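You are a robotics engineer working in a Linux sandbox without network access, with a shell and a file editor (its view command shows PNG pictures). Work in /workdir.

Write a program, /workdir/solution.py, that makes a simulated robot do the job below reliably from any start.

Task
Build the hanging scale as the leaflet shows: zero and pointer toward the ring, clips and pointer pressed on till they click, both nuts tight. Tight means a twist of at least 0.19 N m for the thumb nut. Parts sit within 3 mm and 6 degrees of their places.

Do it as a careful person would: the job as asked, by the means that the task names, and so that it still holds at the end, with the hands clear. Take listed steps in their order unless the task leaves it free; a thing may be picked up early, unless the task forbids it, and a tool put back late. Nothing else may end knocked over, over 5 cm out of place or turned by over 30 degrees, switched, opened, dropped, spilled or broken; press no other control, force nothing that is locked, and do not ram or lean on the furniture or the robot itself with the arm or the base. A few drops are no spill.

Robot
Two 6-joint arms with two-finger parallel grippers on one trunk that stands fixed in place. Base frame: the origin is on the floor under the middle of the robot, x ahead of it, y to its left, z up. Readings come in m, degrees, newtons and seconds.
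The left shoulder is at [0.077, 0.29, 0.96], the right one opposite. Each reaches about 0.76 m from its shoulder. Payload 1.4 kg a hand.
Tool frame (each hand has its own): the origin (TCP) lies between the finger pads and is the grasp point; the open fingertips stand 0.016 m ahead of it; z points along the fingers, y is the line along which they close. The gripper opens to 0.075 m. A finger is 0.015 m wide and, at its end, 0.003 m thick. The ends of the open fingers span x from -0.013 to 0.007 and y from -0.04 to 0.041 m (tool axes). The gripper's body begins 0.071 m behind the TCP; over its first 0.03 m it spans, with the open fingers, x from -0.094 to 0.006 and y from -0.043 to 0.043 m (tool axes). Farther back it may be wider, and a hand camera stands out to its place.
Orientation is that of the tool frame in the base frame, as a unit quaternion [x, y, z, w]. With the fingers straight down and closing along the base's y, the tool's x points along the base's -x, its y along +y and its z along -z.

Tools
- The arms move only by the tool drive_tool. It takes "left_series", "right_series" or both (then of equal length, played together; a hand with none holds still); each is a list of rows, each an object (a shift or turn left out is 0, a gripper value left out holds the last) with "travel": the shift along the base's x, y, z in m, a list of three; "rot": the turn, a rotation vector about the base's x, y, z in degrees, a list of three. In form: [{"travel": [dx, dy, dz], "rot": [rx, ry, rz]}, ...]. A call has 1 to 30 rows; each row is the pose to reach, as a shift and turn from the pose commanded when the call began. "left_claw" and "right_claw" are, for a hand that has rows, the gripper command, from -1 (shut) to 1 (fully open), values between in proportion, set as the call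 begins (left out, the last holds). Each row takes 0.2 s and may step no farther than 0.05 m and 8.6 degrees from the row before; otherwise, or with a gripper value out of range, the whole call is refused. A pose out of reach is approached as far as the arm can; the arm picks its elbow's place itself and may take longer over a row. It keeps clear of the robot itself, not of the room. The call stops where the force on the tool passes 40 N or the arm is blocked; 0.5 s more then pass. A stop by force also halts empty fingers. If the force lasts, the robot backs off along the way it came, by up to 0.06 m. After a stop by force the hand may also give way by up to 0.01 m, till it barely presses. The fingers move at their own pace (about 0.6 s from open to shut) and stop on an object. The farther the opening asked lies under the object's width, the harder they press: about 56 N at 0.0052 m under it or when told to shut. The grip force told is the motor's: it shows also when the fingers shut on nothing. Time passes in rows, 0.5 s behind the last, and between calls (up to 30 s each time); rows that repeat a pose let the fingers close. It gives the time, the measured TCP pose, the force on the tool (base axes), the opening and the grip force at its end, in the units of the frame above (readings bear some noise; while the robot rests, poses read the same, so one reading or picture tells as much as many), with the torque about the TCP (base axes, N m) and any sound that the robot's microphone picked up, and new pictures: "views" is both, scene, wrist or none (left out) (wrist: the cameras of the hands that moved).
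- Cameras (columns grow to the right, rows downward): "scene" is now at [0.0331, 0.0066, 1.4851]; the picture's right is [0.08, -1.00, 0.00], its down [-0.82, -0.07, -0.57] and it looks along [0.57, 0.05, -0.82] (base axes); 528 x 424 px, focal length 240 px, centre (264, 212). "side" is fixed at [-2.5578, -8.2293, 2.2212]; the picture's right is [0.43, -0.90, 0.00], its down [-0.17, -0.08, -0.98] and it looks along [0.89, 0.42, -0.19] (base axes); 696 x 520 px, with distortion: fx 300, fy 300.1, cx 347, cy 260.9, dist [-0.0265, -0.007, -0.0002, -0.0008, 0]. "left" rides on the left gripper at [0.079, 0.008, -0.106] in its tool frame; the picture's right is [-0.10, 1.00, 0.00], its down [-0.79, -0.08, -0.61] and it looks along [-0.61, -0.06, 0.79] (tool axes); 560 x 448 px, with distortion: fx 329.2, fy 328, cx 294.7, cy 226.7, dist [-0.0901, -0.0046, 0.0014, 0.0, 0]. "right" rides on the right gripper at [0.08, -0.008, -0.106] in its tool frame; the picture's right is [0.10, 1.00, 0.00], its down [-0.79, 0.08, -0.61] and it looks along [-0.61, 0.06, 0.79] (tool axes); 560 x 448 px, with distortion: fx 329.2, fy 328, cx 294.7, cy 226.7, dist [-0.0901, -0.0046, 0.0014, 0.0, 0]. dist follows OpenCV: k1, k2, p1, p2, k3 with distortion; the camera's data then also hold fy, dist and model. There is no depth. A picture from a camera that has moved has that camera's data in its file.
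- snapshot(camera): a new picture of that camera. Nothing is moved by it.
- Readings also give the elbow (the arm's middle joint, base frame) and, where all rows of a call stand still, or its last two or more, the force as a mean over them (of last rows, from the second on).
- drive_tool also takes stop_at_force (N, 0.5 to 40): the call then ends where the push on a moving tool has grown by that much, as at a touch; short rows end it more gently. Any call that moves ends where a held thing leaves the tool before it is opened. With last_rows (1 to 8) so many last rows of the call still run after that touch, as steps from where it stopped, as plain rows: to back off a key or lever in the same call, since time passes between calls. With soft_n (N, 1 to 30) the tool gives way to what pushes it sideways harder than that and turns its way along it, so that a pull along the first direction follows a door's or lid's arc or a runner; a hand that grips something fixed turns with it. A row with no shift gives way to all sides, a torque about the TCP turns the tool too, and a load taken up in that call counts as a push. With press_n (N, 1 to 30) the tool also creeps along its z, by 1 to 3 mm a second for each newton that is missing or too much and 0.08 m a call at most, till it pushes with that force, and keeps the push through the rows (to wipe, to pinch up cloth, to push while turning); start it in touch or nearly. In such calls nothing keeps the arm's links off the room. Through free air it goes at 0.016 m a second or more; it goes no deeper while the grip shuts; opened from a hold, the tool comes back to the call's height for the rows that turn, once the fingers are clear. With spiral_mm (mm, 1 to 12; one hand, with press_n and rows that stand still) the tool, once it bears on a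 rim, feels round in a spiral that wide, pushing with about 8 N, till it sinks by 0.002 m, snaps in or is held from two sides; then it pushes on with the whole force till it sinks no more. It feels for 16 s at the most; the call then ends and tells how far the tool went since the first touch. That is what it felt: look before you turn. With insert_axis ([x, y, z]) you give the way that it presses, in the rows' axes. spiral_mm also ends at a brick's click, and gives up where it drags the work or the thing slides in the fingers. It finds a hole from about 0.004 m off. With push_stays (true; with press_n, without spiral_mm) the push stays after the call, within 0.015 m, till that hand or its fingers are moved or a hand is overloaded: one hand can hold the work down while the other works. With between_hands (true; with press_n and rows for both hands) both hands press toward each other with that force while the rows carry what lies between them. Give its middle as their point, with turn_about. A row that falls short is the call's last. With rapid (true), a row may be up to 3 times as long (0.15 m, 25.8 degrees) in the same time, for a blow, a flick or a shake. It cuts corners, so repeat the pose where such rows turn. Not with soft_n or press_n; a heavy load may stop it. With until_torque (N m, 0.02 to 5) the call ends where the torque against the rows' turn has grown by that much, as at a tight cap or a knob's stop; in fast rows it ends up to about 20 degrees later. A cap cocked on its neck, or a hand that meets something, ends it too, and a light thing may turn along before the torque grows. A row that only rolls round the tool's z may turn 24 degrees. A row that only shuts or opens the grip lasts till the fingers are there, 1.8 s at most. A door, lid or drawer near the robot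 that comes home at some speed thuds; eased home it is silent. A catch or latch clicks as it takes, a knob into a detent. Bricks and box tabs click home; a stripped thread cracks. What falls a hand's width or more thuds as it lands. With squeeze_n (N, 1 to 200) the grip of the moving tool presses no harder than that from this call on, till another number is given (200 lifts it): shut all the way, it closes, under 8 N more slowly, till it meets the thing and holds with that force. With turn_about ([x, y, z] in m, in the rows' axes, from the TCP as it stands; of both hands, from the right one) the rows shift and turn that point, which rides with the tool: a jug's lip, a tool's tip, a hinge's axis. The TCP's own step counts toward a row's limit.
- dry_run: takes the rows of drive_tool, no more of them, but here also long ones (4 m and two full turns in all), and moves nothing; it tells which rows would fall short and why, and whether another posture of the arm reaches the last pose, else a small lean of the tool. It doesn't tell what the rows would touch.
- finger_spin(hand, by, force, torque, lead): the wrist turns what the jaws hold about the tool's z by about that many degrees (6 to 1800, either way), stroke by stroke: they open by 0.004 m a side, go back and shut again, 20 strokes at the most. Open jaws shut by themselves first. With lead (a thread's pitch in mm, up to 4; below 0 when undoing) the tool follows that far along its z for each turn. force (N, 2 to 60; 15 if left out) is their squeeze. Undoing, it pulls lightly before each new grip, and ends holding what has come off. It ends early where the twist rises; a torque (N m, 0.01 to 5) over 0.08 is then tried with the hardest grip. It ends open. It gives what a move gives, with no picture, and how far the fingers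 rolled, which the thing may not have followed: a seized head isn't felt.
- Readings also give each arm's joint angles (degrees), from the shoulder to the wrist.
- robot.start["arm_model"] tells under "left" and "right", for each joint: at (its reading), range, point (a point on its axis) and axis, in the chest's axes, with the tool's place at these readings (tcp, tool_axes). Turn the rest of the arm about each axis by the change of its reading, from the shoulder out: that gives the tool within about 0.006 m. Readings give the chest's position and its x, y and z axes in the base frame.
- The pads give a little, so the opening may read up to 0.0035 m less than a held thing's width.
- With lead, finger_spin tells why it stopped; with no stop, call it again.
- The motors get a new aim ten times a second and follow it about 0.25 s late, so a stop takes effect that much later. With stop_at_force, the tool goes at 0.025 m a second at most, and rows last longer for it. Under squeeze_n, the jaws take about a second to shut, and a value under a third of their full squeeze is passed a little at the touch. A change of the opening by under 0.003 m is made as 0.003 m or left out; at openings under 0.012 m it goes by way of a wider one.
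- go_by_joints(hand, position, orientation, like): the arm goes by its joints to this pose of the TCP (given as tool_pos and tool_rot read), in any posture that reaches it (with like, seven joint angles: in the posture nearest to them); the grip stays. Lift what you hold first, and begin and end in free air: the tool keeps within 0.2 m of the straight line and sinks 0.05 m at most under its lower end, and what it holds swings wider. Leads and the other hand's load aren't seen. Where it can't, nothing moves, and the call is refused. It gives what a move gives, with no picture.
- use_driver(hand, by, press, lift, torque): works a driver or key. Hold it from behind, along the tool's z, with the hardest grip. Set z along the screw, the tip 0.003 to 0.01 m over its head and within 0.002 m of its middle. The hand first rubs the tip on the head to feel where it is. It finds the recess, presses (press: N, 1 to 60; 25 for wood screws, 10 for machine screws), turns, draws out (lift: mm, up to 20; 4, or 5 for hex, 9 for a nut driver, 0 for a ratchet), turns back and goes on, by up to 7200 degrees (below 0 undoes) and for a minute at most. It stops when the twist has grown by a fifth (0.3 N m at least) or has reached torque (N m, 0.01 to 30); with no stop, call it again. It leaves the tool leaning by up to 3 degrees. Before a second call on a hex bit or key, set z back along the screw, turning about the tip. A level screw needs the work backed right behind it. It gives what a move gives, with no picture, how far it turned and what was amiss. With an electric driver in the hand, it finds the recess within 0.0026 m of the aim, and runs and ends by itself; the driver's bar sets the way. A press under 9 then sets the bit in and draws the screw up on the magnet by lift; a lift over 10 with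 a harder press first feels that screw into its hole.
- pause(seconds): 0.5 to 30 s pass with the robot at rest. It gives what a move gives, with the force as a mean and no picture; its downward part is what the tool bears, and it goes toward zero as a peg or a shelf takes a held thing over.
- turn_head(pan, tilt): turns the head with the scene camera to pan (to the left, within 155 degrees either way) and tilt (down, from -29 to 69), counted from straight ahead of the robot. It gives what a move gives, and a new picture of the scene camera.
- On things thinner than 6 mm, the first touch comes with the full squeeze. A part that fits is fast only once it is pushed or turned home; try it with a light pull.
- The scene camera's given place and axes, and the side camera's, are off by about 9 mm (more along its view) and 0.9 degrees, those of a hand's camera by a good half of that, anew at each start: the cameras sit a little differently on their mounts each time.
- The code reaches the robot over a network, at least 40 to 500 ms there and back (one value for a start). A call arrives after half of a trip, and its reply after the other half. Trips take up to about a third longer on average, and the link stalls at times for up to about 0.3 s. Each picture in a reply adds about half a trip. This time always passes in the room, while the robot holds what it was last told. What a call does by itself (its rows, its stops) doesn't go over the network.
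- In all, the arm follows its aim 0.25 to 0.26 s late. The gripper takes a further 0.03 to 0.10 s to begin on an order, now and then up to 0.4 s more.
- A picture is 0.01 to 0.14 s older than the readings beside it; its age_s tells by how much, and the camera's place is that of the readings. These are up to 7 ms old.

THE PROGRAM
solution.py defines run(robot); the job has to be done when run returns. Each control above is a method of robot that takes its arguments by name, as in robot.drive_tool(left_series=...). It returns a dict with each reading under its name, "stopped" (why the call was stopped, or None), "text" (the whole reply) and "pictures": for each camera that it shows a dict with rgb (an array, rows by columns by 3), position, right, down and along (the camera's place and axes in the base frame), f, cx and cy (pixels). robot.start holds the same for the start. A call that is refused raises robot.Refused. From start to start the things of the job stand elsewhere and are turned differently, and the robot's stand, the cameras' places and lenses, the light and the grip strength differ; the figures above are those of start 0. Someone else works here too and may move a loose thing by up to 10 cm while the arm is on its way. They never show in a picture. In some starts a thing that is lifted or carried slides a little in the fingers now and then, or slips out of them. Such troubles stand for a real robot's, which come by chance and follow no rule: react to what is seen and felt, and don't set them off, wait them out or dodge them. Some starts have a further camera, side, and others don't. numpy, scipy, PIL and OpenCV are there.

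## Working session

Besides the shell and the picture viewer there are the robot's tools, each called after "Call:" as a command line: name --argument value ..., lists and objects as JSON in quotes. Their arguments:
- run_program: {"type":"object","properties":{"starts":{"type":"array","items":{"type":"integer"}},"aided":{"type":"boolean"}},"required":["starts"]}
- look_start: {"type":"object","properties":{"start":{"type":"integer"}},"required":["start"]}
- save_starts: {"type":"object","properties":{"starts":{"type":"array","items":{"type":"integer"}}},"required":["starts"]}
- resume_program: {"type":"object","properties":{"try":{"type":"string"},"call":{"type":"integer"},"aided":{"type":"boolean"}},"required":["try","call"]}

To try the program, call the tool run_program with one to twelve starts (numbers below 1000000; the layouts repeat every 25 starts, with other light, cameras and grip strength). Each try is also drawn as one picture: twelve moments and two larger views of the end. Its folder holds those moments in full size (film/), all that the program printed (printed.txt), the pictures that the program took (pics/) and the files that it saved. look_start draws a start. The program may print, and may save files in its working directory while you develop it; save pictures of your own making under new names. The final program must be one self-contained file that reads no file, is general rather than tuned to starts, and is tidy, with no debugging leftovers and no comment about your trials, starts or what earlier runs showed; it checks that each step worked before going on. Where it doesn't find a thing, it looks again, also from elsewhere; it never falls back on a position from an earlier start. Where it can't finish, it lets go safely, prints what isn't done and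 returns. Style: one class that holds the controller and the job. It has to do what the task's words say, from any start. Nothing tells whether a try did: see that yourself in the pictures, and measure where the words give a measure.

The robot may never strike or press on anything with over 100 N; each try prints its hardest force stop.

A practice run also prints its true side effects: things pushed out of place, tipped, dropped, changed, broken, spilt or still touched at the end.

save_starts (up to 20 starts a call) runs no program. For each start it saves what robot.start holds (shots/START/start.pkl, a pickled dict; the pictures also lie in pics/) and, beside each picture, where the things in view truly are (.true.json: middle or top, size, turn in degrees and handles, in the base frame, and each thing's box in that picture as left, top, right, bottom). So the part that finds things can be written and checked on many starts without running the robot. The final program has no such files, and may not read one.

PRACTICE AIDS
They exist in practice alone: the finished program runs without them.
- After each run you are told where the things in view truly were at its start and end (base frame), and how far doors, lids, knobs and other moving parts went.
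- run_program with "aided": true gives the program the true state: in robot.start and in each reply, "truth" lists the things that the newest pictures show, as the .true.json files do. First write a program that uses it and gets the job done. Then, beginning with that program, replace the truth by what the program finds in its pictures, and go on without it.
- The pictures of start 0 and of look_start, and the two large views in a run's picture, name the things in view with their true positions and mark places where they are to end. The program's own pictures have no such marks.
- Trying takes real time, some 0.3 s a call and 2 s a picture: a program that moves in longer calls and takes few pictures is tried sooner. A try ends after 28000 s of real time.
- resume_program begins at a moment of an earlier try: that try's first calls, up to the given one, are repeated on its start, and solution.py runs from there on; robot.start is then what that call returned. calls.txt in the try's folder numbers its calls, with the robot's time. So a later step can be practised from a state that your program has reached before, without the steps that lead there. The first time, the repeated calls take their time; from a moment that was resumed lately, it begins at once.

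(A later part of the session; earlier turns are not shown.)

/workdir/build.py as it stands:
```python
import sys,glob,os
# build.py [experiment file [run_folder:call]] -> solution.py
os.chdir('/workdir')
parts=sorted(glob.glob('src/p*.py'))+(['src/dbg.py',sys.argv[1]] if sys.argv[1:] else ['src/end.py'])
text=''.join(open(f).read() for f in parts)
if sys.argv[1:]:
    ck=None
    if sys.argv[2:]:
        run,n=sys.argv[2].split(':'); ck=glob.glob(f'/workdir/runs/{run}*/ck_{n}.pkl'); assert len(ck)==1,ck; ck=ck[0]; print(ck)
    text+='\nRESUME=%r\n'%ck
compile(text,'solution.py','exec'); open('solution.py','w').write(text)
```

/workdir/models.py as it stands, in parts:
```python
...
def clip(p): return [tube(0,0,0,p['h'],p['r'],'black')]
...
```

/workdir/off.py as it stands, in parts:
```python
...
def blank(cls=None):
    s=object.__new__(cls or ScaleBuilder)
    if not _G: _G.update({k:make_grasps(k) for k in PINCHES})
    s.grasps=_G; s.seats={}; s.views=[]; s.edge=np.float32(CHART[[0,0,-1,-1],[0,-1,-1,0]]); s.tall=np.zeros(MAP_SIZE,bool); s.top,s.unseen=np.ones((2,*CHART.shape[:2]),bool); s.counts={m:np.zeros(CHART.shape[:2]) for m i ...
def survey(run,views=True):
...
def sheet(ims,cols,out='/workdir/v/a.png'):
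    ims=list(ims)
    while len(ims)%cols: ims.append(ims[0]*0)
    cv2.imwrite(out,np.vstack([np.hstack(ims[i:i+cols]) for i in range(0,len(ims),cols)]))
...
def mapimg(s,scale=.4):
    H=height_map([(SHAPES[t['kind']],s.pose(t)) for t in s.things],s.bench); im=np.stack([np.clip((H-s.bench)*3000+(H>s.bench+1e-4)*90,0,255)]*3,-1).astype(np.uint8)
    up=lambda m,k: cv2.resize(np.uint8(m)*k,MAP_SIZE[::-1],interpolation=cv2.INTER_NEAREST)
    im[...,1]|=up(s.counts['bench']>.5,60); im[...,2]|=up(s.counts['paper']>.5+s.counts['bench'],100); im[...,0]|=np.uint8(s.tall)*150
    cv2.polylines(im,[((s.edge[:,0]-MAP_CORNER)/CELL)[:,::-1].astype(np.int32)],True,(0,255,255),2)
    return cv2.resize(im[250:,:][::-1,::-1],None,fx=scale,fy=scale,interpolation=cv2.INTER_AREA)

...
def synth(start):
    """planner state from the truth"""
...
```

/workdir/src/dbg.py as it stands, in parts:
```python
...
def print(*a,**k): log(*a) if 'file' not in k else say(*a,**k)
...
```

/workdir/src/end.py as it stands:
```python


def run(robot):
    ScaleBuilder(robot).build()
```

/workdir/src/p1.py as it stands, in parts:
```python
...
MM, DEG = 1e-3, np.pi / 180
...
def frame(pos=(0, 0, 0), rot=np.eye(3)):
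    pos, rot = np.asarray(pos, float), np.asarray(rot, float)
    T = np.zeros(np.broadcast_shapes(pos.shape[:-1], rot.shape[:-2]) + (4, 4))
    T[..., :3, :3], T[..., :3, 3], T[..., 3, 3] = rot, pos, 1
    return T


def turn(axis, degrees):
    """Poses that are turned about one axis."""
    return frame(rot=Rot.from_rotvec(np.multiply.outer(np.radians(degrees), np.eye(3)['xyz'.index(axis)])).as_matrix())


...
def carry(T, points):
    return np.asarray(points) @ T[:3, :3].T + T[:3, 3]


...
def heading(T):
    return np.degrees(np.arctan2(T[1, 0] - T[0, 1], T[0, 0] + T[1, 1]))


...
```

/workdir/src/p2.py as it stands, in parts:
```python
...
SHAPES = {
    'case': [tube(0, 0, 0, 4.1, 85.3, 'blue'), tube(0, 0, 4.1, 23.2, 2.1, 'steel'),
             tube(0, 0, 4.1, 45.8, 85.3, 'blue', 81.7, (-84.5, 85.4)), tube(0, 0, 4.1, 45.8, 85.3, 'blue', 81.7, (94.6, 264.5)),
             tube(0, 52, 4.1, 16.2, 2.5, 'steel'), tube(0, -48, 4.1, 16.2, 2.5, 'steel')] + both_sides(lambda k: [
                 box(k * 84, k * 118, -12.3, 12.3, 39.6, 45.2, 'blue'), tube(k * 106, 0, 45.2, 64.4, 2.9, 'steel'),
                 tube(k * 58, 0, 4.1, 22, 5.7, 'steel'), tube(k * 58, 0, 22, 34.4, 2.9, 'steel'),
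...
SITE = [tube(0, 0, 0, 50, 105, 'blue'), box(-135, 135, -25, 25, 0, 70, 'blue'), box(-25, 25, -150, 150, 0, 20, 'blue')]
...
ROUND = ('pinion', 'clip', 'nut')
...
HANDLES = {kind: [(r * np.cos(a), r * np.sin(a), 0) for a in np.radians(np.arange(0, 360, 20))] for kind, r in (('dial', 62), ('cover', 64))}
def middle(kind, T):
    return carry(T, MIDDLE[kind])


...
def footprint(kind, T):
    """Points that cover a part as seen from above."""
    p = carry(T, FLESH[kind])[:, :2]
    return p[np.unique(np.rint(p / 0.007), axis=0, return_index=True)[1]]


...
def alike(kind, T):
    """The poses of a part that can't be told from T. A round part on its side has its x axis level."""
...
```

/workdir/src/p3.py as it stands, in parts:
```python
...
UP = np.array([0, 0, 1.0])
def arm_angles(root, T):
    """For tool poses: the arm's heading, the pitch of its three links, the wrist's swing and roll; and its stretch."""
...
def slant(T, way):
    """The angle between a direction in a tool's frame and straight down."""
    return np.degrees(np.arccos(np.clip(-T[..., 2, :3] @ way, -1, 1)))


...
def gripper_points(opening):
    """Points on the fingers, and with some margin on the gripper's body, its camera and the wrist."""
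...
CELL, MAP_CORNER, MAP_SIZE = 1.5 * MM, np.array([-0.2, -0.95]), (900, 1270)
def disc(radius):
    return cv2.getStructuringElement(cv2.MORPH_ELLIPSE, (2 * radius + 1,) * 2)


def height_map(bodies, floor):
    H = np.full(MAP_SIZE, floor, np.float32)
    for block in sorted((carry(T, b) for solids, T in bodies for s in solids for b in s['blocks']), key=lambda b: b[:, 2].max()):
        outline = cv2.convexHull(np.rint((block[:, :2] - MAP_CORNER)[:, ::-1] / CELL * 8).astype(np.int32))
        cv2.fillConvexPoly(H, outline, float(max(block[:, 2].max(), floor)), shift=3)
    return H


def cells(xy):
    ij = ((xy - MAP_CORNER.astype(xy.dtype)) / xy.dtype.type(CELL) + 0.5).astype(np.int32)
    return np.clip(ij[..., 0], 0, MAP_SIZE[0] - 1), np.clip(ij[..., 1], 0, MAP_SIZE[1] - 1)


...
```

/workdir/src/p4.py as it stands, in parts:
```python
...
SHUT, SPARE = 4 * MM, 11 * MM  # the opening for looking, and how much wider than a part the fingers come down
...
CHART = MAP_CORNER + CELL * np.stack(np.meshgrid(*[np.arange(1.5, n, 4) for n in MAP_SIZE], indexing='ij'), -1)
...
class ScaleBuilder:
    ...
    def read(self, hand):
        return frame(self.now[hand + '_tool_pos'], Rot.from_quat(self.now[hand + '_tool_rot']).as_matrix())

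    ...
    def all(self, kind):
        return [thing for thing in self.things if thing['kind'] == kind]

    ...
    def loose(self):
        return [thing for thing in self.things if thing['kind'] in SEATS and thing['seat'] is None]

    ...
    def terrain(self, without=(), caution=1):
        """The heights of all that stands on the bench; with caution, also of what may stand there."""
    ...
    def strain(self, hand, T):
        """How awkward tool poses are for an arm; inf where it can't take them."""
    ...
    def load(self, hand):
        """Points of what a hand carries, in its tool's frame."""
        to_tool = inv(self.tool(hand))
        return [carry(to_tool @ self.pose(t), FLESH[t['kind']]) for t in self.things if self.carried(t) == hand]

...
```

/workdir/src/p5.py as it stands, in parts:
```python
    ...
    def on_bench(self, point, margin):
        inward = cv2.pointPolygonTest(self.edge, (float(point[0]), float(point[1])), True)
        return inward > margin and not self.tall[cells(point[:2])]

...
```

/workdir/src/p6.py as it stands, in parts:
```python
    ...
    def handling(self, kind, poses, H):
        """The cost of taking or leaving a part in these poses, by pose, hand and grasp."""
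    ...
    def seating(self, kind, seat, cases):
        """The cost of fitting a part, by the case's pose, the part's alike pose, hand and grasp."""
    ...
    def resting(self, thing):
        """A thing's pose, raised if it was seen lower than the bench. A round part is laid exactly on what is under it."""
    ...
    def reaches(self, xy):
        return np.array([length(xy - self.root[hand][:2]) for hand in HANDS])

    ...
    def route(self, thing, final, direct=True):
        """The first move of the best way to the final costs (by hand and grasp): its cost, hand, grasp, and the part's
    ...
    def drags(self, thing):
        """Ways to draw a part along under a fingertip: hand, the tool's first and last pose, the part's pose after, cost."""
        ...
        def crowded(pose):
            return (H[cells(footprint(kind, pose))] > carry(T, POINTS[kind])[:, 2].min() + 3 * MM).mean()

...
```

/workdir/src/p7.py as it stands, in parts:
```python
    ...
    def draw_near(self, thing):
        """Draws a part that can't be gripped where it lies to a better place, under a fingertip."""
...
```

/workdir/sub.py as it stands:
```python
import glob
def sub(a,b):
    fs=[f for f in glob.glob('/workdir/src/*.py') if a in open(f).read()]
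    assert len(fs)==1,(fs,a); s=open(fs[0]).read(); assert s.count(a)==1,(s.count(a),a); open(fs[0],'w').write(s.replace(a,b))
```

```bash
cd /workdir && cat > ed.tmp.py <<'EOF'
from sub import sub
sub("""    'nut': [(0, 0, 27, 0, 25.4, 6, 0)],""","""    'nut': [(0, 0, 27, 0, 25.4, 6, 0), (0, 0, 27, 0, 25.4, 3, 3)],""")
sub("""        bare = np.uint8(self.bare & (H[cells(CHART)] < self.bench + MM))
        inward, room = self.inward(), cv2.distanceTransform(bare, cv2.DIST_L2, 3) * 4 * CELL
        grid = CHART[::4, ::4][(inward[::4, ::4] > 0.045) & (self.reaches(CHART[::4, ::4]).min(0) < 0.58)]
        i, j = np.array(cells(grid[:, None] + footprint(kind, rest))) // 4
        free = (room[i, j].min(1) > 0.014) & (inward[i, j].min(1) > 0.02)
""","""        wide, inward = kind in HANDLES, self.inward()
        bare = np.uint8((self.bare | wide & (inward < 0.02)) & (H[cells(CHART)] < self.bench + MM))
        room = cv2.distanceTransform(bare, cv2.DIST_L2, 3) * 4 * CELL
        grid = CHART[::2, ::4][(inward[::2, ::4] > (0.055 if wide else 0.045)) & (self.reaches(CHART[::2, ::4]).min(0) < 0.58)]
        i, j = np.array(cells(grid[:, None] + footprint(kind, rest))) // 4
        free = (room[i, j].min(1) > 0.014) & (wide | (inward[i, j].min(1) > 0.02))
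""")
sub("""        cost += (np.abs(poses[:, None, None, 1, 3]) - 0.45).clip(0) / 0.1
""","""        cost += (np.abs(poses[:, None, None, 1, 3]) - 0.45).clip(0) / 0.1
        cost += 4 * ~self.top[tuple(np.array(cells(np.nan_to_num(tools[:, None, :, :2, 3]))) // 4)] * (kind != 'case')
""")
sub("""height_map([(SITE, self.site)], 0)), disc(2)), []""","""height_map([(SITE, self.site)] + self.kept, 0)), disc(2)), []""")
sub("""self.things, self.marks, self.sightings, self.views, self.site = [], [], [], [], None""","""self.things, self.marks, self.sightings, self.views, self.site, self.kept = [], [], [], [], None, []""")
sub("""    def route(self, thing, final, direct=True):""","""    def route(self, thing, final, direct=True, without=()):""")
sub("""        kind, H = thing['kind'], self.terrain([thing])
        poses = alike(kind, self.resting(thing))
""","""        kind, H = thing['kind'], self.terrain([thing, *without])
        poses = alike(kind, self.resting(thing))
""")
sub("""        def free(tools):
            return (clearance(H, tools, points) > 0) & (clearance(wide, tools, body) > 0)
""","""        def risk(tools):
            return np.where(clearance(H, tools, points) > 0, 4.0 * (clearance(wide, tools, body) < 0), np.inf)
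""")
sub("""                good = free(tools) & (clearance(own, tools, points) > -1.5 * MM)
                order = np.argsort(cost[good])[:12]
                tools, cost = tools[good][order], cost[good][order]
""","""                near = np.where(clearance(own, tools, points) > -1.5 * MM, risk(tools), np.inf)
                order = np.argsort(cost + near)[:min(np.isfinite(near).sum(), 12)]
                tools, cost, near = tools[order], cost[order], near[order]
""")
sub("""                    step, after, at, ok = 0.015 * np.array([np.cos(angle), np.sin(angle), 0]), T, handle, np.ones(len(tools), bool)
""","""                    step, after, at, worst = 0.015 * np.array([np.cos(angle), np.sin(angle), 0]), T, handle, near
""")
sub("""                        ok &= np.isfinite(self.strain(hand, ends)) & free(ends)
                        if not ok.any() or crowded(after) > crowded(T) * (n < 3) or not self.on_bench(middle(kind, after), 0.05):
                            break
                        if n % 2 == 0 and not crowded(after):
                            yield hand, tools[ok][0], ends[ok][0], after, cost[ok][0] + 0.1 * n""","""                        worst = np.where(np.isfinite(self.strain(hand, ends)), np.maximum(worst, risk(ends)), np.inf)
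                        if np.isinf(worst).all() or crowded(after) > crowded(T) * (n < 3) or not self.on_bench(middle(kind, after), margin):
                            break
                        if n % 2 == 0 and not crowded(after):
                            k = (cost + worst).argmin()
                            yield hand, tools[k], ends[k], after, cost[k] + worst[k] + 0.1 * n

    def remoteness(self, H):
        \"\"\"For each square of the chart, how far a part has to be drawn from there, round obstacles, to be in easy reach.\"\"\"
        steps = np.where(cv2.dilate(H[cells(CHART)], disc(6)) > self.bench + 3 * MM, 4, 1) * 4 * CELL
        far = np.where(self.reaches(CHART).min(0) < 0.56, 0, 9.0)
        for _ in range(80):
            far = np.minimum(far, np.minimum(cv2.erode(far, disc(1)) + steps, cv2.erode(far, np.ones((3, 3))) + 1.4 * steps))
        return far""")
sub("""        tips, body = points[points[:, 2] > 0.011], points[points[:, 2] < -0.053]
""","""        tips, body, margin = points[points[:, 2] > 0.011], points[points[:, 2] < -0.053], 0.03 if kind in ROUND else 0.05
""")
sub("""        hand, first, last, after, _ = min(ways, key=lambda way: way[4] + min(
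            self.handling(kind, alike(kind, way[3])[::3], H).min(), 50 * self.reaches(middle(kind, way[3])[:2]).min()))
""","""        far = self.remoteness(H)
        hand, first, last, after, _ = min(ways, key=lambda way: way[4] + min(
            self.handling(kind, alike(kind, way[3])[::3], H).min(), 25 + 80 * far[square(middle(kind, way[3]))]))
""")
sub("""            if np.isinf(cost):
                self.draw_near(thing)
                continue
""","""            if np.isinf(cost):
                self.make_room(thing, final, direct) or self.draw_near(thing)
                continue
""")
sub("""    def fetch(self, thing, final, direct=True):""","""    def put_aside(self, thing):
        self.fetch(thing, np.minimum(self.seating(thing['kind'], 0, self.site[None])[0].min(0), 20), False)

    def make_room(self, thing, final, direct):
        \"\"\"Puts other parts aside if they alone keep a part from being taken or from changing hands. Tells whether it did.\"\"\"
        kind, others = thing['kind'], [t for t in self.loose() if t is not thing and t['kind'] not in HANDLES]
        cost, _, grasp, pose, goal = self.route(thing, final, direct, others)
        if np.isinf(cost) or self.kept:
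            return False
        places = [pose] if goal is None else [pose, goal]
        self.kept = [(SHAPES[kind], T) for T in places]
        taken = cv2.dilate(height_map(self.kept, 0), disc(16)) > 0
        for T in places:
            points = carry(T @ self.grasps[kind]['tool'][grasp], gripper_points(self.grasps[kind]['width'][grasp] + SPARE))
            taken[cells(points[points[:, 2] < self.bench + 0.035, :2])] = True
        way = [t for t in others if cv2.dilate(np.uint8(taken), disc(4))[cells(footprint(t['kind'], t['T']))].any()]
        try:
            for other in way:
                self.put_aside(other)
        finally:
            self.kept = []
        return bool(way)

    def fetch(self, thing, final, direct=True):""")
sub("""                self.fetch(way[0], np.minimum(self.seating(way[0]['kind'], 0, self.site[None])[0].min(0), 20), False)
""","""                self.put_aside(way[0])
""")
sub("""def clearance(H, poses, points):""","""def square(points):
    \"\"\"Where points lie on the coarser chart of the bench.\"\"\"
    return tuple(index // 4 for index in cells(points[..., :2]))


def clearance(H, poses, points):""")
sub("""self.top[tuple(np.array(cells(np.nan_to_num(tools[:, None, :, :2, 3]))) // 4)]""","""self.top[square(np.nan_to_num(tools[:, None, :, :2, 3]))]""")
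sub("""        i, j = np.array(cells(grid[:, None] + footprint(kind, rest))) // 4
""","""        i, j = square(grid[:, None] + footprint(kind, rest))
""")
sub("""self.inward()[tuple(np.array(cells(spots[:, :2, 3])) // 4)]""","""self.inward()[square(spots[:, :2, 3])]""")
sub("""[tuple(np.array(cells(stud)) // 4)]""","""[square(stud)]""")
EOF
python ed.tmp.py; grep -n "// 4" src/*.py; sed -i "s/s.grasps=_G; s.seats={};/s.grasps=_G; s.seats={}; s.kept=[];/" off.py
(python dry.py 3 22 5 7 > o1.txt 2>&1 & python dry.py 4 9 12 18 14 > o2.txt 2>&1; wait); cat o1.txt o2.txt
```

```text
src/p3.py:99:    return tuple(index // 4 for index in cells(points[..., :2]))
3 r15>r37>[462 -251 -75] hoo:D90/52r22>r0=0,405 han:r0=0,443 spr:r0=0,432 spr:l22>r0=0,441 pin:l22>r0=0,392 bri:l22>r0=0,400 cli:l15>r0=0,391 cli:l45>r0=0,437 dia:r45>r7=7,438 poi:r7=7,448 cov:D119/29l22>r0=0,393 nut:l52>r0=0,403 nut:l14>r52=37,382 28s
22 r7>l7>l7>[402 -11 -120] hoo:D29/40D29/40D30/30D29/40D30/30D29/52D30/40D30/52D29/52D30/30D30/40D30/47 FAIL RuntimeError('the hook bar could not be picked up') 20s
5 r7>r15>r37>[450 -251 -75] hoo:D90/40r22>r7=7,361 han:r0=0,431 spr:r7=7,388 spr:r7=7,397 pin:l22>r0=0,380 bri:l22>r0=0,389 cli:l0>r0=0,380 cli:l0>r0=0,425 dia:D119/29r37>r7=7,409 poi:r7=7,449 cov:D120/30r14>l22>r0=0,382 nut:r52=37,398 nut:D149/59D149/47l45>r0=0,419 35s
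7 r15>r7>r37>[450 -275 -90] hoo:D59/30r22>r0=0,389 han:r15=15,426 spr:r7=7,393 spr:r7=7,389 pin:l22>r0=0,381 bri:l22>r0=0,383 cli:l15>r0=0,392 cli:l15>r0=0,417 dia:r45>r0=0,399 poi:r7=7,450 cov:D149/40l22>r0=0,385 nut:l52>r0=0,413 nut:l14>r52=37,368 27s
4 r15>r30>[414 -299 -135] hoo:D149/40r22>r0=0,341 han:r7=7,450 spr:r0=0,396 spr:r0=0,352 pin:l15>r0=0,348 bri:l15>r0=0,374 cli:r0=0,383 cli:D59/47l45>r0=0,349 dia:r37>r0=0,366 poi:r0=0,375 cov:D149/30l29>l30>l22>r0=0,307 nut:r0=0,431 nut:r0=0,303 28s
9 r0>r30>[390 -11 -149] hoo:D120/30r15=14,429 han:r0=0,421 spr:r0=0,449 spr:D30/56D149/52r30>r0=0,400 pin:l0=0,444 bri:l0=0,455 cli:l0=0,456 cli:l0=0,424 dia:r45>r7=7,439 poi:r15=14,393 cov:l15>l7=7,427 nut:l52=37,460 nut:l14>l37>r0=0,345 17s
12 r7>l7>l7>l22>[390 12 -149] hoo:D150/40r22>r7=7,416 han:r0=0,429 spr:r7=7,459 spr:l0=0,457 pin:l0=0,426 bri:l0=0,440 cli:l0=0,441 cli:l15=14,441 dia:r45>r7=7,455 poi:r0=0,440 cov:l22>l0=0,413 nut:l52=37,457 nut:l15>l52=37,457 20s
18 r7>l7>[366 12 -120] hoo:r22>r0=0,413 han:r7=7,447 spr:l0=0,444 spr:r0=0,403 pin:l0=0,410 bri:l0=0,419 cli:l30>l0=0,394 cli:D29/0l0=0,445 dia:r29>r7=7,438 poi:r0=0,445 cov:D149/40l7=7,402 nut:l37>l0=0,412 nut:l37>r0=0,337 32s
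14 r22>r14>r22>r45>[498 -227 -59] hoo:D149/40r22>r22=22,360 han:r7=7,461 spr:r7=7,431 spr:r7=7,454 pin:l30>r7=7,425 bri:l22>r7=7,435 cli:l22>r0=0,416 cli:l22>r7=7,443 dia:r50>r22=22,454 poi:r7=7,431 cov:D119/52l45>l22>r7=7,412 nut:l22>r15=15,413 nut:l52>r22=22,460 22s
```

```bash
cd /workdir && cat > t.py <<'EOF'
exec(open('/workdir/off.py').read())
np.set_printoptions(precision=1,suppress=True,linewidth=150)
s=blank(); s.__dict__.update(pickle.load(open('/workdir/v/dry_22.pkl','rb')))
s0=synth(22); ims=[]
for z in (s0,s):
    im=mapimg(z,1.5); ims.append(im[300:750,500:1150])
t=[t for t in s.loose() if t['kind']=='hook bar'][0]; print(np.array(t['drawn'])[:,:2]*1e3)
t.update(T=s0.all('hook bar')[0]['T'],drawn=[]); H=s.terrain([t]); far=s.remoteness(H)
print(middle('hook bar',t['T'])*1e3,far[square(middle('hook bar',t['T']))])
W=list(s.drags(t)); print(len(W))
R=sorted((w[4]+min(s.handling('hook bar',w[3][None],H).min(),25+80*far[square(middle('hook bar',w[3]))]),w[4],*(middle('hook bar',w[3])[:2]*1e3),heading(w[3]),*(w[1][:2,3]*1e3),*((w[2]-w[1])[:2,3]*1e3)) for w in W)
print(np.array(R)[:12])
f=cv2.resize(np.uint8(np.clip(far*600,0,255)),MAP_SIZE[::-1])[250:][::-1,::-1]; ims.append(cv2.cvtColor(cv2.resize(f,None,fx=1.5,fy=1.5)[300:750,500:1150],cv2.COLOR_GRAY2BGR))
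sheet(ims,2)
EOF
python t.py
```

```text
[[691.9 153.2]
 [667.5 120.8]
 [691.3 207. ]
 [667.  180.3]
 [697.3 233.3]
 [723.9 237.9]
 [722.9 259.3]
 [738.8 252.1]
 [740.9 281.6]
 [687.8 204.1]
 [708.  256.5]
 [738.9 197.7]]
[726.  161.6 747.8] 0.264
121
[[  45.7    1.4  711.5  179.3  158.5  691.9  153.2  -15.9   25.4]
 [  45.9    1.6  711.7  180.9  159.5  695.9  152.9  -15.9   25.4]
 [  46.3    1.8  710.   173.5  156.6  703.4  136.5  -24.    18. ]
 [  46.4    3.3  735.7  203.4 -148.5  740.7  151.8   12.9   58.6]
 [  46.5    2.2  711.8  182.4  161.   700.9  150.9  -16.    25.4]
 [  46.6    2.7  734.8  189.9  172.2  703.9  132.7    7.4   29.1]
 [  46.6    1.8  713.   172.9  156.   702.7  128.6  -23.8   18.3]
 [  46.7    2.7  734.6  190.2  173.6  703.2  124.9    7.8   29. ]
 [  46.9    2.7  726.4  188.3  164.8  703.9  132.7   -4.3   29.7]
 [  46.9    2.7  727.7  188.4  165.6  703.2  124.9   -3.9   29.7]
 [  47.1    2.7  717.6  182.4  159.4  703.9  132.7  -15.3   25.8]
 [  47.2    2.7  720.   182.1  159.4  703.2  124.9  -15.    26. ]]
```

View /workdir/v/a.png

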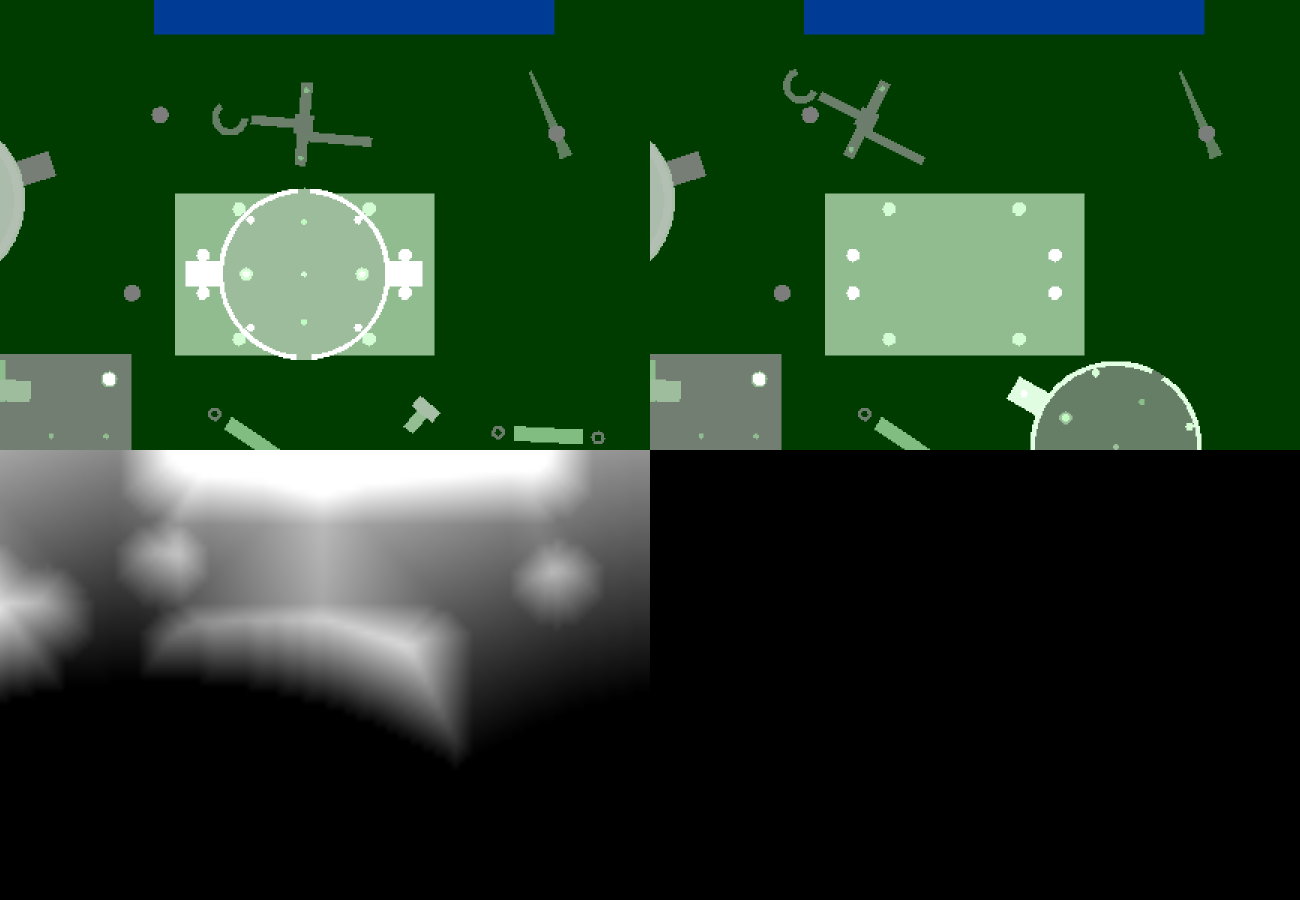

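```bash
cd /workdir && cat > t.py <<'EOF'
exec(open('/workdir/off.py').read())
np.set_printoptions(precision=1,suppress=True,linewidth=150)
s=synth(22); t=s.all('hook bar')[0]; G=s.grasps['hook bar']['tool']; tools=t['T']@G
q,st=arm_angles(s.root['left'],tools); tilt=slant(tools,UP); k=np.argsort(st)[:10]
H=s.terrain([t,s.case])
print(np.c_[st*1e3,tilt,tools[:,:3,3]*1e3,np.degrees(q),s.strain('left',tools),clearance(H,tools,gripper_points(.021))*1e3][k])
for kind in ('hook bar','hanger','spring','pointer','dial','cover','bridge'):
    G=s.grasps[kind]['tool']; print(kind,len(G),np.unique(slant(G,UP).round()))
EOF
python t.py; sed -n 1,39p src/p3.py
```

```text
[[ 499.6   22.5  693.7  153.3  757.3  -14.6   14.6  -14.6  -67.8    3.6  171.1    inf    1. ]
 [ 529.1   15.   695.4  153.1  757.5  -14.2    2.     2.   -75.2    2.4  171.1    inf    1. ]
 [ 560.6    7.5  697.1  153.   757.4  -13.9    3.1    3.1  -82.6    1.2  171.2    inf    1. ]
 [ 574.5   15.   741.2  149.1  757.5  -13.5    1.8    1.8  -75.2    2.2  171.7    inf  -90.1]
 [ 578.4   15.   745.2  148.8  757.5  -13.5    1.8    1.8  -75.2    2.2  171.8    inf  -99.1]
 [ 582.8   22.5  696.1  153.1  758.3  -13.3    3.7    3.7  -67.7    3.2   -7.7    inf    1. ]
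 [ 593.4    0.   698.8  152.8  757.   -13.6    3.6    3.6  -90.    -0.   171.4    inf    1. ]
 [ 606.     7.5  742.9  149.   757.4  -13.2    2.9    2.9  -82.6    1.1  171.8    inf -126. ]
 [ 610.     7.5  746.9  148.6  757.4  -13.2    2.8    2.8  -82.6    1.1  171.9    inf -126. ]
 [ 616.1   15.   697.9  152.9  758.2  -13.     3.9    3.9  -75.1    2.1   -7.7    inf    1. ]]
hook bar 134 [ 0.  8. 15. 23.]
hanger 119 [ 0.  8. 15. 23.]
spring 72 [ 0.  8. 15. 23. 30. 38. 45. 50.]
pointer 312 [ 0.  8. 15. 23. 30. 37. 38. 45. 50.]
dial 92 [ 0.  7.  8. 15. 22. 23. 30. 37. 38. 45. 50.]
cover 40 [ 0.  8. 15. 23.]
bridge 70 [ 0.  8. 15. 23.]

# ---------------------------------------------------------------- the arm and its gripper

SHOULDER, UPPER, FORE, WRIST = 0.02, 0.264, 0.2523, 0.074
WRIST_CENTRE = np.array([-0.0437, 0, -0.1665])
BULK = np.array([(x, k * y, z) for x, y, z in ((105, 23, -115), (-97, 47, -54), (-95, 60, -200), (0, 40, 16)) for k in (1, -1)]) * MM
TIP = np.array([0.0013, 0, 0.016])
FINGER = np.array([(16, -4, 2.9), (7.3, -12.9, 4.3), (-9.6, -24.3, 7.2), (-52, -53, 24.6)])  # z, back edge, thickness
DOWN = turn('y', 180)
UP = np.array([0, 0, 1.0])


def arm_angles(root, T):
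    """For tool poses: the arm's heading, the pitch of its three links, the wrist's swing and roll; and its stretch."""
    X, Z = T[..., :3, 0], T[..., :3, 2]
    W = T[..., :3, 3] + T[..., :3, :3] @ WRIST_CENTRE - root
    out = unit(W * (1, 1, 0))
    side = np.cross(UP, out)
    pitch = np.arctan2(Z[..., 2], (Z * out).sum(-1))
    cos, sin = np.cos(pitch), np.sin(pitch)
    axis = out * sin[..., None] - UP * cos[..., None]
    roll = np.arctan2((np.cross(axis, X) * Z).sum(-1), (axis * X).sum(-1))
    r, h = np.hypot(W[..., 0], W[..., 1]) - SHOULDER - WRIST * cos, W[..., 2] - WRIST * sin
    stretch, slope = np.hypot(r, h), np.arctan2(h, r)
    upper = slope + np.arccos(np.clip((stretch ** 2 + UPPER ** 2 - FORE ** 2) / (2 * stretch * UPPER), -1, 1))
    fore = slope - np.arccos(np.clip((stretch ** 2 + FORE ** 2 - UPPER ** 2) / (2 * stretch * FORE), -1, 1))
    swing = np.arcsin(np.clip((Z * side).sum(-1), -1, 1))
    return np.stack([np.arctan2(W[..., 1], W[..., 0]), upper, fore, pitch, swing, roll], -1), stretch


def arm_pose(root, q):
    cos, sin = np.cos(q)[..., None], np.sin(q)[..., None]
    out = cos[..., 0, :] * (1, 0, 0) + sin[..., 0, :] * (0, 1, 0)
    upper, fore, link = [out * cos[..., k, :] + UP * sin[..., k, :] for k in (1, 2, 3)]
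    side = np.cross(UP, out)
    Z, axis = link * cos[..., 4, :] + side * sin[..., 4, :], np.cross(side, link)
    X = axis * cos[..., 5, :] + np.cross(Z, axis) * sin[..., 5, :]
    R = np.stack([X, np.cross(Z, X), Z], -1)
    return frame(root + SHOULDER * out + UPPER * upper + FORE * fore + WRIST * link - R @ WRIST_CENTRE, R)
```

```bash
cd /workdir && cat > ed.tmp.py <<'EOF'
from sub import sub
sub("""                G = G[clearance(own, place @ G, gripper_points((width + spare) * MM) + (shift * MM, 0, 0)) > 0.3 * MM]
""","""                along = frame(turn('z', line + way)[:3, 0] * shift * MM)
                G = G[clearance(own, place @ along @ G, gripper_points((width + spare) * MM)) > 0.3 * MM]
""")
EOF
python ed.tmp.py
(python dry.py 0 1 2 3 4 5 6 7 8 9 10 11 12 > o1.txt 2>&1 & python dry.py 13 14 15 16 17 18 19 20 21 22 23 24 > o2.txt 2>&1; wait); cat o1.txt o2.txt | sed 's/=[0-9]*,[0-9]*//g' | cut -c1-260
```

```text
0 l7>r37>l22>[390 12 -135] hoo:r30>r0 han:r7 spr:l7 spr:D29/47l45>r0 pin:l0 bri:l0 cli:l0 cli:l0 dia:r37>r7 poi:r0 cov:l37>r0 nut:l0 nut:l7>l29>r0 16s
1 l15>r22>[390 12 -149] hoo:r30>r7 han:r0 spr:r7 spr:r0 pin:l0 bri:l0 cli:l0 cli:l0 dia:r37>r7 poi:r37>r0 cov:D89/30l7 nut:l37>l15 nut:l0>l52 22s
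2 l22>l0>r30>[390 36 -149] hoo:r37>r7 han:r0 spr:l7 spr:r0 pin:l0 bri:l0 cli:l0 cli:l0 dia:r37>r7 poi:r7 cov:l30>l0 nut:l52 nut:l52 12s
3 r15>r37>[462 -251 -75] hoo:r50>r7 han:r0 spr:r0 spr:l22>r0 pin:l22>r0 bri:l22>r0 cli:l15>r0 cli:l45>r0 dia:r45>r7 poi:r7 cov:D119/29l22>r0 nut:l52>r0 nut:l14>r52 25s
4 r15>r30>[414 -299 -135] hoo:r37>r0 han:r7 spr:r0 spr:r0 pin:l15>r0 bri:l15>r0 cli:r0 cli:D59/47l45>r0 dia:r37>r0 poi:r0 cov:D149/30l22>r50>r0 nut:l45>r0 nut:l45>r0 25s
5 r7>r15>r37>[450 -251 -75] hoo:r50>r7 han:r0 spr:r7 spr:r7 pin:l22>r0 bri:l22>r0 cli:l0>r0 cli:l0>r0 dia:r50>r7 poi:r7 cov:D120/30l30 nut:l22>r52 nut:D149/59D149/47l45>r0 24s
6 r30>r37>[450 -227 119] hoo:D149/52r30>r15 han:r7 spr:r7 spr:l22>r0 pin:l22>r0 bri:l22>r0 cli:l15>r0 cli:l15>r0 dia:r50>r0 poi:r7 cov:l37>l22 nut:l22>r52 nut:l14>r52 23s
7 r15>r7>r37>[450 -275 -90] hoo:r45>r7 han:r15 spr:r7 spr:r7 pin:l22>r0 bri:l22>r0 cli:l15>r0 cli:l15>r0 dia:r45>r0 poi:r7 cov:D120/40l29>r0 nut:l52>r0 nut:l14>r52 22s
8 r15>l22>[390 12 -149] hoo:r30>r7 han:r7 spr:r7 spr:r0 pin:l0 bri:l0 cli:l0 cli:l0 dia:r45>r7 poi:r0 cov:D149/40l0 nut:l29>l15 nut:l14>l52 21s
9 r0>r30>[390 -11 -149] hoo:r37>r7 han:r0 spr:r0 spr:D30/56D149/52r30>r0 pin:l0 bri:l0 cli:l0 cli:l0 dia:r45>r7 poi:r15 cov:l30>l0 nut:l52 nut:l14>l37>r0 13s
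10 r0>r29>l22>[390 -11 -120] hoo:r30>r0 han:r14 spr:r7 spr:r0 pin:l0 bri:l0 cli:l0 cli:l0 dia:D149/40r30>r7 poi:r0 cov:D89/30l7 nut:l29>l0 nut:l0>l52 30s
11 r7>l52>l15>r22>[390 12 -149] hoo:r15 han:r0 spr:r7 spr:r0 pin:l0 bri:l7 cli:l0 cli:l7 dia:r30>r7 poi:r0 cov:D89/29l7 nut:l15 nut:r37>r0 16s
12 r7>l7>l7>l22>[390 12 -149] hoo:r45>r7 han:r0 spr:r7 spr:l0 pin:l0 bri:l0 cli:l0 cli:l15 dia:r45>r7 poi:r0 cov:l37>r0 nut:l52 nut:l15>l52 15s
13 r29>r15>l37>[462 -179 -90] hoo:r45>r7 han:r15 spr:r0 spr:r15 pin:l15>r7 bri:l22>r7 cli:l15>r0 cli:l30>r0 dia:r22 poi:r0 cov:l45>l22 nut:l52 nut:l52>r15 16s
14 r30>r14>r22>r45>[498 -227 -59] hoo:r37>r22 han:r7 spr:r7 spr:r7 pin:l30>r7 bri:l22>r7 cli:l22>r0 cli:l22>r7 dia:r50>r22 poi:r7 cov:D119/52l29 nut:l45>r15 nut:l52>r22 17s
15 r29>r30>[450 -275 -59] hoo:r30>r37>r7 han:r7 spr:r0 spr:r0 pin:l22>r0 bri:l22>r0 cli:r7 cli:r7 dia:D150/40r30>r0 poi:r0 cov:D149/30l30 nut:l14>r52 nut:r7>r52 25s
16 r22>r22>[390 12 -149] hoo:r30>r7 han:r0 spr:r7 spr:r0 pin:l0 bri:l0 cli:l0 cli:l0 dia:D149/40r7 poi:r0 cov:l30>l7 nut:l22>l52 nut:l45>l37>r0 17s
17 r15>l37>l22>[390 -11 -120] hoo:r30>r0 han:r15 spr:r7 spr:l7 pin:l0 bri:l0 cli:l0 cli:l0 dia:r29>r7 poi:r0 cov:l15 nut:l0 nut:D119/30l37>r0 13s
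18 r7>l7>[366 12 -120] hoo:r37>r0 han:r7 spr:l0 spr:r0 pin:l0 bri:l0 cli:l30>l0 cli:D29/0l0 dia:r29>r7 poi:r0 cov:l45>r0 nut:l37>l0 nut:l37>r0 25s
19 r15>r37>[450 -275 -90] hoo:r37>r7 han:r0 spr:r7 spr:l22>r0 pin:l22>r0 bri:l22>r0 cli:l29>r0 cli:l45>r0 dia:r37>r0 poi:r0 cov:D149/47l22>r0 nut:l22>r52 nut:l22>r52 24s
20 r22>r29>l0>r30>[390 -11 -149] hoo:r30>r7 han:r0 spr:r0 spr:r0 pin:l0 bri:l7 cli:l0 cli:l0 dia:r37>r7 poi:r0 cov:l30>l7 nut:l52 nut:l45>l7 13s
21 l7>r0>l22>[390 12 -149] hoo:r15 han:r0 spr:r7 spr:l0 pin:l0 bri:l0 cli:l0 cli:l0 dia:r29 poi:r0 cov:l37>r0 nut:l29>l15 nut:l22>r52 13s
22 r7>l7>l7>[402 -11 -120] hoo:l45>l7 han:r15 spr:r7 spr:l7 pin:l0 bri:l0 cli:l0 cli:l52>l0 dia:r37>r7 poi:r50>r0 cov:D119/29l7 nut:l52 nut:l52 31s
23 r14>l7>[390 12 -120] hoo:r30>r0 han:r14 spr:r7 spr:l7 pin:l0 bri:l7 cli:l0 cli:l0 dia:D149/40r15 poi:r0 cov:D119/47l30>r0 nut:l45>l0 nut:l29>l29>r0 28s
24 r0>l22>[390 -35 -135] hoo:r30>r0 han:r0 spr:r0 spr:l7 pin:l7 bri:l0 cli:l0 cli:l7 dia:r37>r0 poi:r0 cov:l22>l0 nut:l7>l52 nut:l0>r52 14s
```

```bash
cd /workdir
cat exp/full.py; python build.py exp/full.py && python -m py_compile solution.py
```

```text
def experiment(s): s.build(); final(s)
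```

Call:
run_program --starts '[101,102,103,104,105,106]' --aided true

```text
start 101: the program ran to its end; ended at 1839 s after 921 calls; force stops 0; side effects: none; picture: runs/039_start101/film.png
truly, at the start (base frame, m): ring hanger middle [0.38, -0.341, 0.748], turned 132.0 degrees; hook bar middle [0.61, -0.223, 0.748], turned 91.0 degrees; coil spring middle [0.504, -0.358, 0.746], turned 180.0 degrees; coil spring middle [0.409, -0.163, 0.746], turned -175.0 degrees; brass pinion middle [0.47, 0.145, 0.778], turned -90.0 degrees; bearing bridge middle [0.47, 0.292, 0.76], turned -90.0 degrees; scale dial middle [0.635, -0.494, 0.745], turned -101.0 degrees; glazed cover middle [0.685, 0.278, 0.755], turned 88.0 degrees; scale pointer middle [0.703, -0.332, 0.746], turned -81.0 degrees; push clip middle [0.473, 0.478, 0.746], turned 177.0 degrees; thumb nut middle [0.429, 0.288, 0.761], turned -94.0 degrees; push clip middle [0.447, 0.033, 0.746], turned 124.0 degrees; thumb nut middle [0.371, 0.15, 0.753], turned 180.0 degrees; scale case middle [0.575, -0.05, 0.791], turned -90.0 degrees
truly, at the end (base frame, m): ring hanger middle [0.361, -0.16, 0.752], turned 152.0 degrees; scale dial middle [0.404, -0.08, 0.787], turned 153.0 degrees; glazed cover middle [0.429, -0.068, 0.803], turned -53.0 degrees; scale pointer middle [0.393, -0.1, 0.802], turned 150.0 degrees; thumb nut middle [0.429, 0.288, 0.761], turned -94.0 degrees; thumb nut middle [0.371, 0.15, 0.753], turned 180.0 degrees; scale case middle [0.404, -0.079, 0.773], turned 152.0 degrees
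318 views, clock 1839 calls 921 cpu 111 MB 337

start 102: the program ran to its end; ended at 1480 s after 848 calls; force stops 29, the hardest at 57 N; side effects: scale jig is still touched; picture: runs/039_start102/film.png
truly, at the start (base frame, m): ring hanger middle [0.387, -0.35, 0.748], turned -4.0 degrees; hook bar middle [0.671, -0.201, 0.748], turned -80.0 degrees; coil spring middle [0.406, -0.081, 0.746], turned 37.0 degrees; coil spring middle [0.474, -0.271, 0.746], turned -163.0 degrees; brass pinion middle [0.47, 0.195, 0.778], turned -90.0 degrees; bearing bridge middle [0.47, 0.342, 0.76], turned -90.0 degrees; scale dial middle [0.639, -0.415, 0.745], turned -124.0 degrees; glazed cover middle [0.71, 0.354, 0.755], turned 166.0 degrees; scale pointer middle [0.41, -0.498, 0.746], turned 92.0 degrees; push clip middle [0.406, 0.472, 0.746], turned -163.0 degrees; thumb nut middle [0.428, 0.378, 0.761], turned -40.0 degrees; push clip middle [0.446, 0.464, 0.746], turned 74.0 degrees; thumb nut middle [0.403, 0.056, 0.753], turned 164.0 degrees
truly, at the end (base frame, m): ring hanger middle [0.49, -0.024, 0.766], turned -124.0 degrees; hook bar middle [0.361, 0.075, 0.752], turned -128.0 degrees; coil spring middle [0.415, 0.134, 0.746], turned 88.0 degrees; coil spring middle [0.474, -0.271, 0.746], turned -163.0 degrees; brass pinion middle [0.47, 0.195, 0.778], turned -90.0 degrees; bearing bridge middle [0.47, 0.342, 0.76], turned -90.0 degrees; scale dial middle [0.639, -0.415, 0.745], turned -124.0 degrees; glazed cover middle [0.71, 0.354, 0.755], turned 166.0 degrees; scale pointer middle [0.421, -0.554, 0.746], turned 96.0 degrees; thumb nut middle [0.428, 0.378, 0.761], turned -40.0 degrees; thumb nut middle [0.541, 0.371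, 0.753], turned 179.0 degrees; scale case middle [0.408, 0.038, 0.773], turned -128.0 degrees; leaflet middle [0.919, -0.14, 0.873], turned -77.0 degrees
ERR Mishap('the arm met something on its way, or lost its load')
251 views, clock 1480 calls 848 cpu 86 MB 238

start 103: the program ran to its end; ended at 573 s after 215 calls; force stops 0; side effects: none; picture: runs/039_start103/film.png
truly, at the start (base frame, m): ring hanger middle [0.482, -0.264, 0.748], turned 27.0 degrees; hook bar middle [0.753, -0.204, 0.748], turned -83.0 degrees; coil spring middle [0.465, 0.113, 0.746], turned -82.0 degrees; coil spring middle [0.453, -0.414, 0.746], turned 11.0 degrees; brass pinion middle [0.52, 0.195, 0.778], turned -90.0 degrees; bearing bridge middle [0.501, 0.339, 0.757], turned -75.0 degrees; scale dial middle [0.72, -0.37, 0.745], turned -96.0 degrees; glazed cover middle [0.705, 0.35, 0.755], turned 98.0 degrees; scale pointer middle [0.577, -0.473, 0.746], turned -40.0 degrees; push clip middle [0.429, 0.247, 0.746], turned 103.0 degrees; thumb nut middle [0.419, 0.356, 0.753], turned -55.0 degrees; push clip middle [0.447, 0.188, 0.754], turned 46.0 degrees; thumb nut middle [0.485, 0.507, 0.753], turned -104.0 degrees
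truly, at the end (base frame, m): ring hanger middle [0.482, -0.264, 0.748], turned 27.0 degrees; hook bar middle [0.753, -0.204, 0.748], turned -83.0 degrees; coil spring middle [0.465, 0.113, 0.746], turned -82.0 degrees; coil spring middle [0.453, -0.414, 0.746], turned 11.0 degrees; brass pinion middle [0.52, 0.195, 0.778], turned -90.0 degrees; bearing bridge middle [0.501, 0.339, 0.757], turned -75.0 degrees; scale dial middle [0.72, -0.37, 0.745], turned -96.0 degrees; glazed cover middle [0.705, 0.35, 0.755], turned 98.0 degrees; scale pointer middle [0.577, -0.473, 0.746], turned -40.0 degrees; thumb nut middle [0.419, 0.356, 0.753], turned -55.0 degrees; thumb nut middle [0.485, 0.507, 0.753], turned -104.0 degrees
83 views, clock 573 calls 215 cpu 24 MB 264

start 104: the program ran to its end; ended at 1522 s after 896 calls; force stops 0; side effects: none; picture: runs/039_start104/film.png
truly, at the start (base frame, m): ring hanger middle [0.418, -0.323, 0.748], turned -2.0 degrees; hook bar middle [0.71, -0.263, 0.748], turned -9.0 degrees; coil spring middle [0.404, -0.101, 0.746], turned -51.0 degrees; coil spring middle [0.429, -0.173, 0.746], turned -83.0 degrees; brass pinion middle [0.47, 0.195, 0.778], turned -90.0 degrees; bearing bridge middle [0.451, 0.287, 0.759], turned -91.0 degrees; scale dial middle [0.656, -0.489, 0.745], turned -146.0 degrees; glazed cover middle [0.739, 0.328, 0.755], turned 81.0 degrees; scale pointer middle [0.434, -0.474, 0.746], turned -3.0 degrees; push clip middle [0.456, 0.018, 0.746], turned -31.0 degrees; thumb nut middle [0.408, 0.066, 0.753], turned -104.0 degrees; thumb nut middle [0.411, 0.006, 0.753], turned -111.0 degrees
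truly, at the end (base frame, m): ring hanger middle [0.477, -0.467, 0.752], turned -171.0 degrees; hook bar middle [0.452, -0.317, 0.752], turned -169.0 degrees; scale dial middle [0.462, -0.377, 0.787], turned -170.0 degrees; glazed cover middle [0.644, 0.249, 0.755], turned 30.0 degrees; scale pointer middle [0.465, -0.398, 0.803], turned -170.0 degrees; thumb nut middle [0.408, 0.066, 0.753], turned -104.0 degrees; thumb nut middle [0.411, 0.006, 0.753], turned -111.0 degrees; scale case middle [0.462, -0.376, 0.773], turned -171.0 degrees
287 views, clock 1522 calls 896 cpu 107 MB 219

start 105: the program ran to its end; ended at 2186 s after 1264 calls; force stops 0; side effects: none; picture: runs/039_start105/film.png
truly, at the start (base frame, m): ring hanger middle [0.492, -0.31, 0.748], turned -88.0 degrees; hook bar middle [0.732, -0.233, 0.748], turned -112.0 degrees; coil spring middle [0.472, -0.12, 0.746], turned 52.0 degrees; coil spring middle [0.521, -0.202, 0.746], turned -98.0 degrees; brass pinion middle [0.52, 0.195, 0.778], turned -90.0 degrees; bearing bridge middle [0.507, 0.345, 0.76], turned -88.0 degrees; scale dial middle [0.724, -0.463, 0.745], turned 54.0 degrees; glazed cover middle [0.71, 0.367, 0.755], turned 104.0 degrees; scale pointer middle [0.541, -0.473, 0.746], turned 107.0 degrees; push clip middle [0.483, 0.225, 0.754], turned 131.0 degrees; push clip middle [0.468, 0.502, 0.746], turned -165.0 degrees; thumb nut middle [0.48, -0.017, 0.753], turned 128.0 degrees
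truly, at the end (base frame, m): ring hanger middle [0.56, -0.253, 0.752], turned -76.0 degrees; hook bar middle [0.412, -0.294, 0.752], turned -75.0 degrees; brass pinion middle [0.47, -0.278, 0.774], turned -153.0 degrees; scale dial middle [0.47, -0.278, 0.787], turned -75.0 degrees; glazed cover middle [0.451, -0.281, 0.801], turned 96.0 degrees; scale pointer middle [0.492, -0.273, 0.803], turned -77.0 degrees; thumb nut middle [0.48, -0.017, 0.753], turned 128.0 degrees; scale case middle [0.47, -0.278, 0.773], turned -74.0 degrees
393 views, clock 2185 calls 1264 cpu 116 MB 259

start 106: the program ran to its end; ended at 788 s after 549 calls; force stops 0; side effects: none; picture: runs/039_start106/film.png
truly, at the start (base frame, m): ring hanger middle [0.559, -0.208, 0.748], turned 122.0 degrees; hook bar middle [0.748, -0.182, 0.748], turned 43.0 degrees; coil spring middle [0.456, -0.06, 0.746], turned -53.0 degrees; coil spring middle [0.458, 0.088, 0.746], turned 84.0 degrees; brass pinion middle [0.52, 0.245, 0.778], turned -90.0 degrees; bearing bridge middle [0.52, 0.392, 0.76], turned -90.0 degrees; scale dial middle [0.739, -0.416, 0.745], turned -18.0 degrees; glazed cover middle [0.777, 0.4, 0.755], turned -160.0 degrees; scale pointer middle [0.487, -0.379, 0.746], turned -144.0 degrees; push clip middle [0.472, 0.321, 0.754], turned -58.0 degrees; thumb nut middle [0.46, 0.217, 0.754], turned -86.0 degrees; push clip middle [0.438, 0.153, 0.746], turned -180.0 degrees; thumb nut middle [0.48, 0.012, 0.753], turned -172.0 degrees; scale case middle [0.625, 0.05, 0.791], turned -90.0 degrees
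truly, at the end (base frame, m): ring hanger middle [0.463, -0.003, 0.752], turned -145.0 degrees; hook bar middle [0.375, 0.121, 0.752], turned -144.0 degrees; coil spring middle [0.44, 0.089, 0.753], turned 36.0 degrees; coil spring middle [0.383, 0.05, 0.753], turned 36.0 degrees; brass pinion middle [0.41, 0.072, 0.774], turned -129.0 degrees; bearing bridge middle [0.409, 0.071, 0.765], turned -144.0 degrees; scale dial middle [0.739, -0.416, 0.745], turned -18.0 degrees; glazed cover middle [0.777, 0.4, 0.755], turned -160.0 degrees; scale pointer middle [0.487, -0.379, 0.746], turned -144.0 degrees; push clip middle [0.457, 0.105, 0.774], turned -87.0 degrees; thumb nut middle [0.46, 0.217, 0.754], turned -86.0 degrees; push clip middle [0.434, 0.162, 0.746], turned 139.0 degrees; thumb nut middle [0.435, -0.223, 0.753], turned 30.0 degrees; scale case middle [0.41, 0.072, 0.773], turned -144.0 degrees
173 views, clock 788 calls 549 cpu 62 MB 220
```

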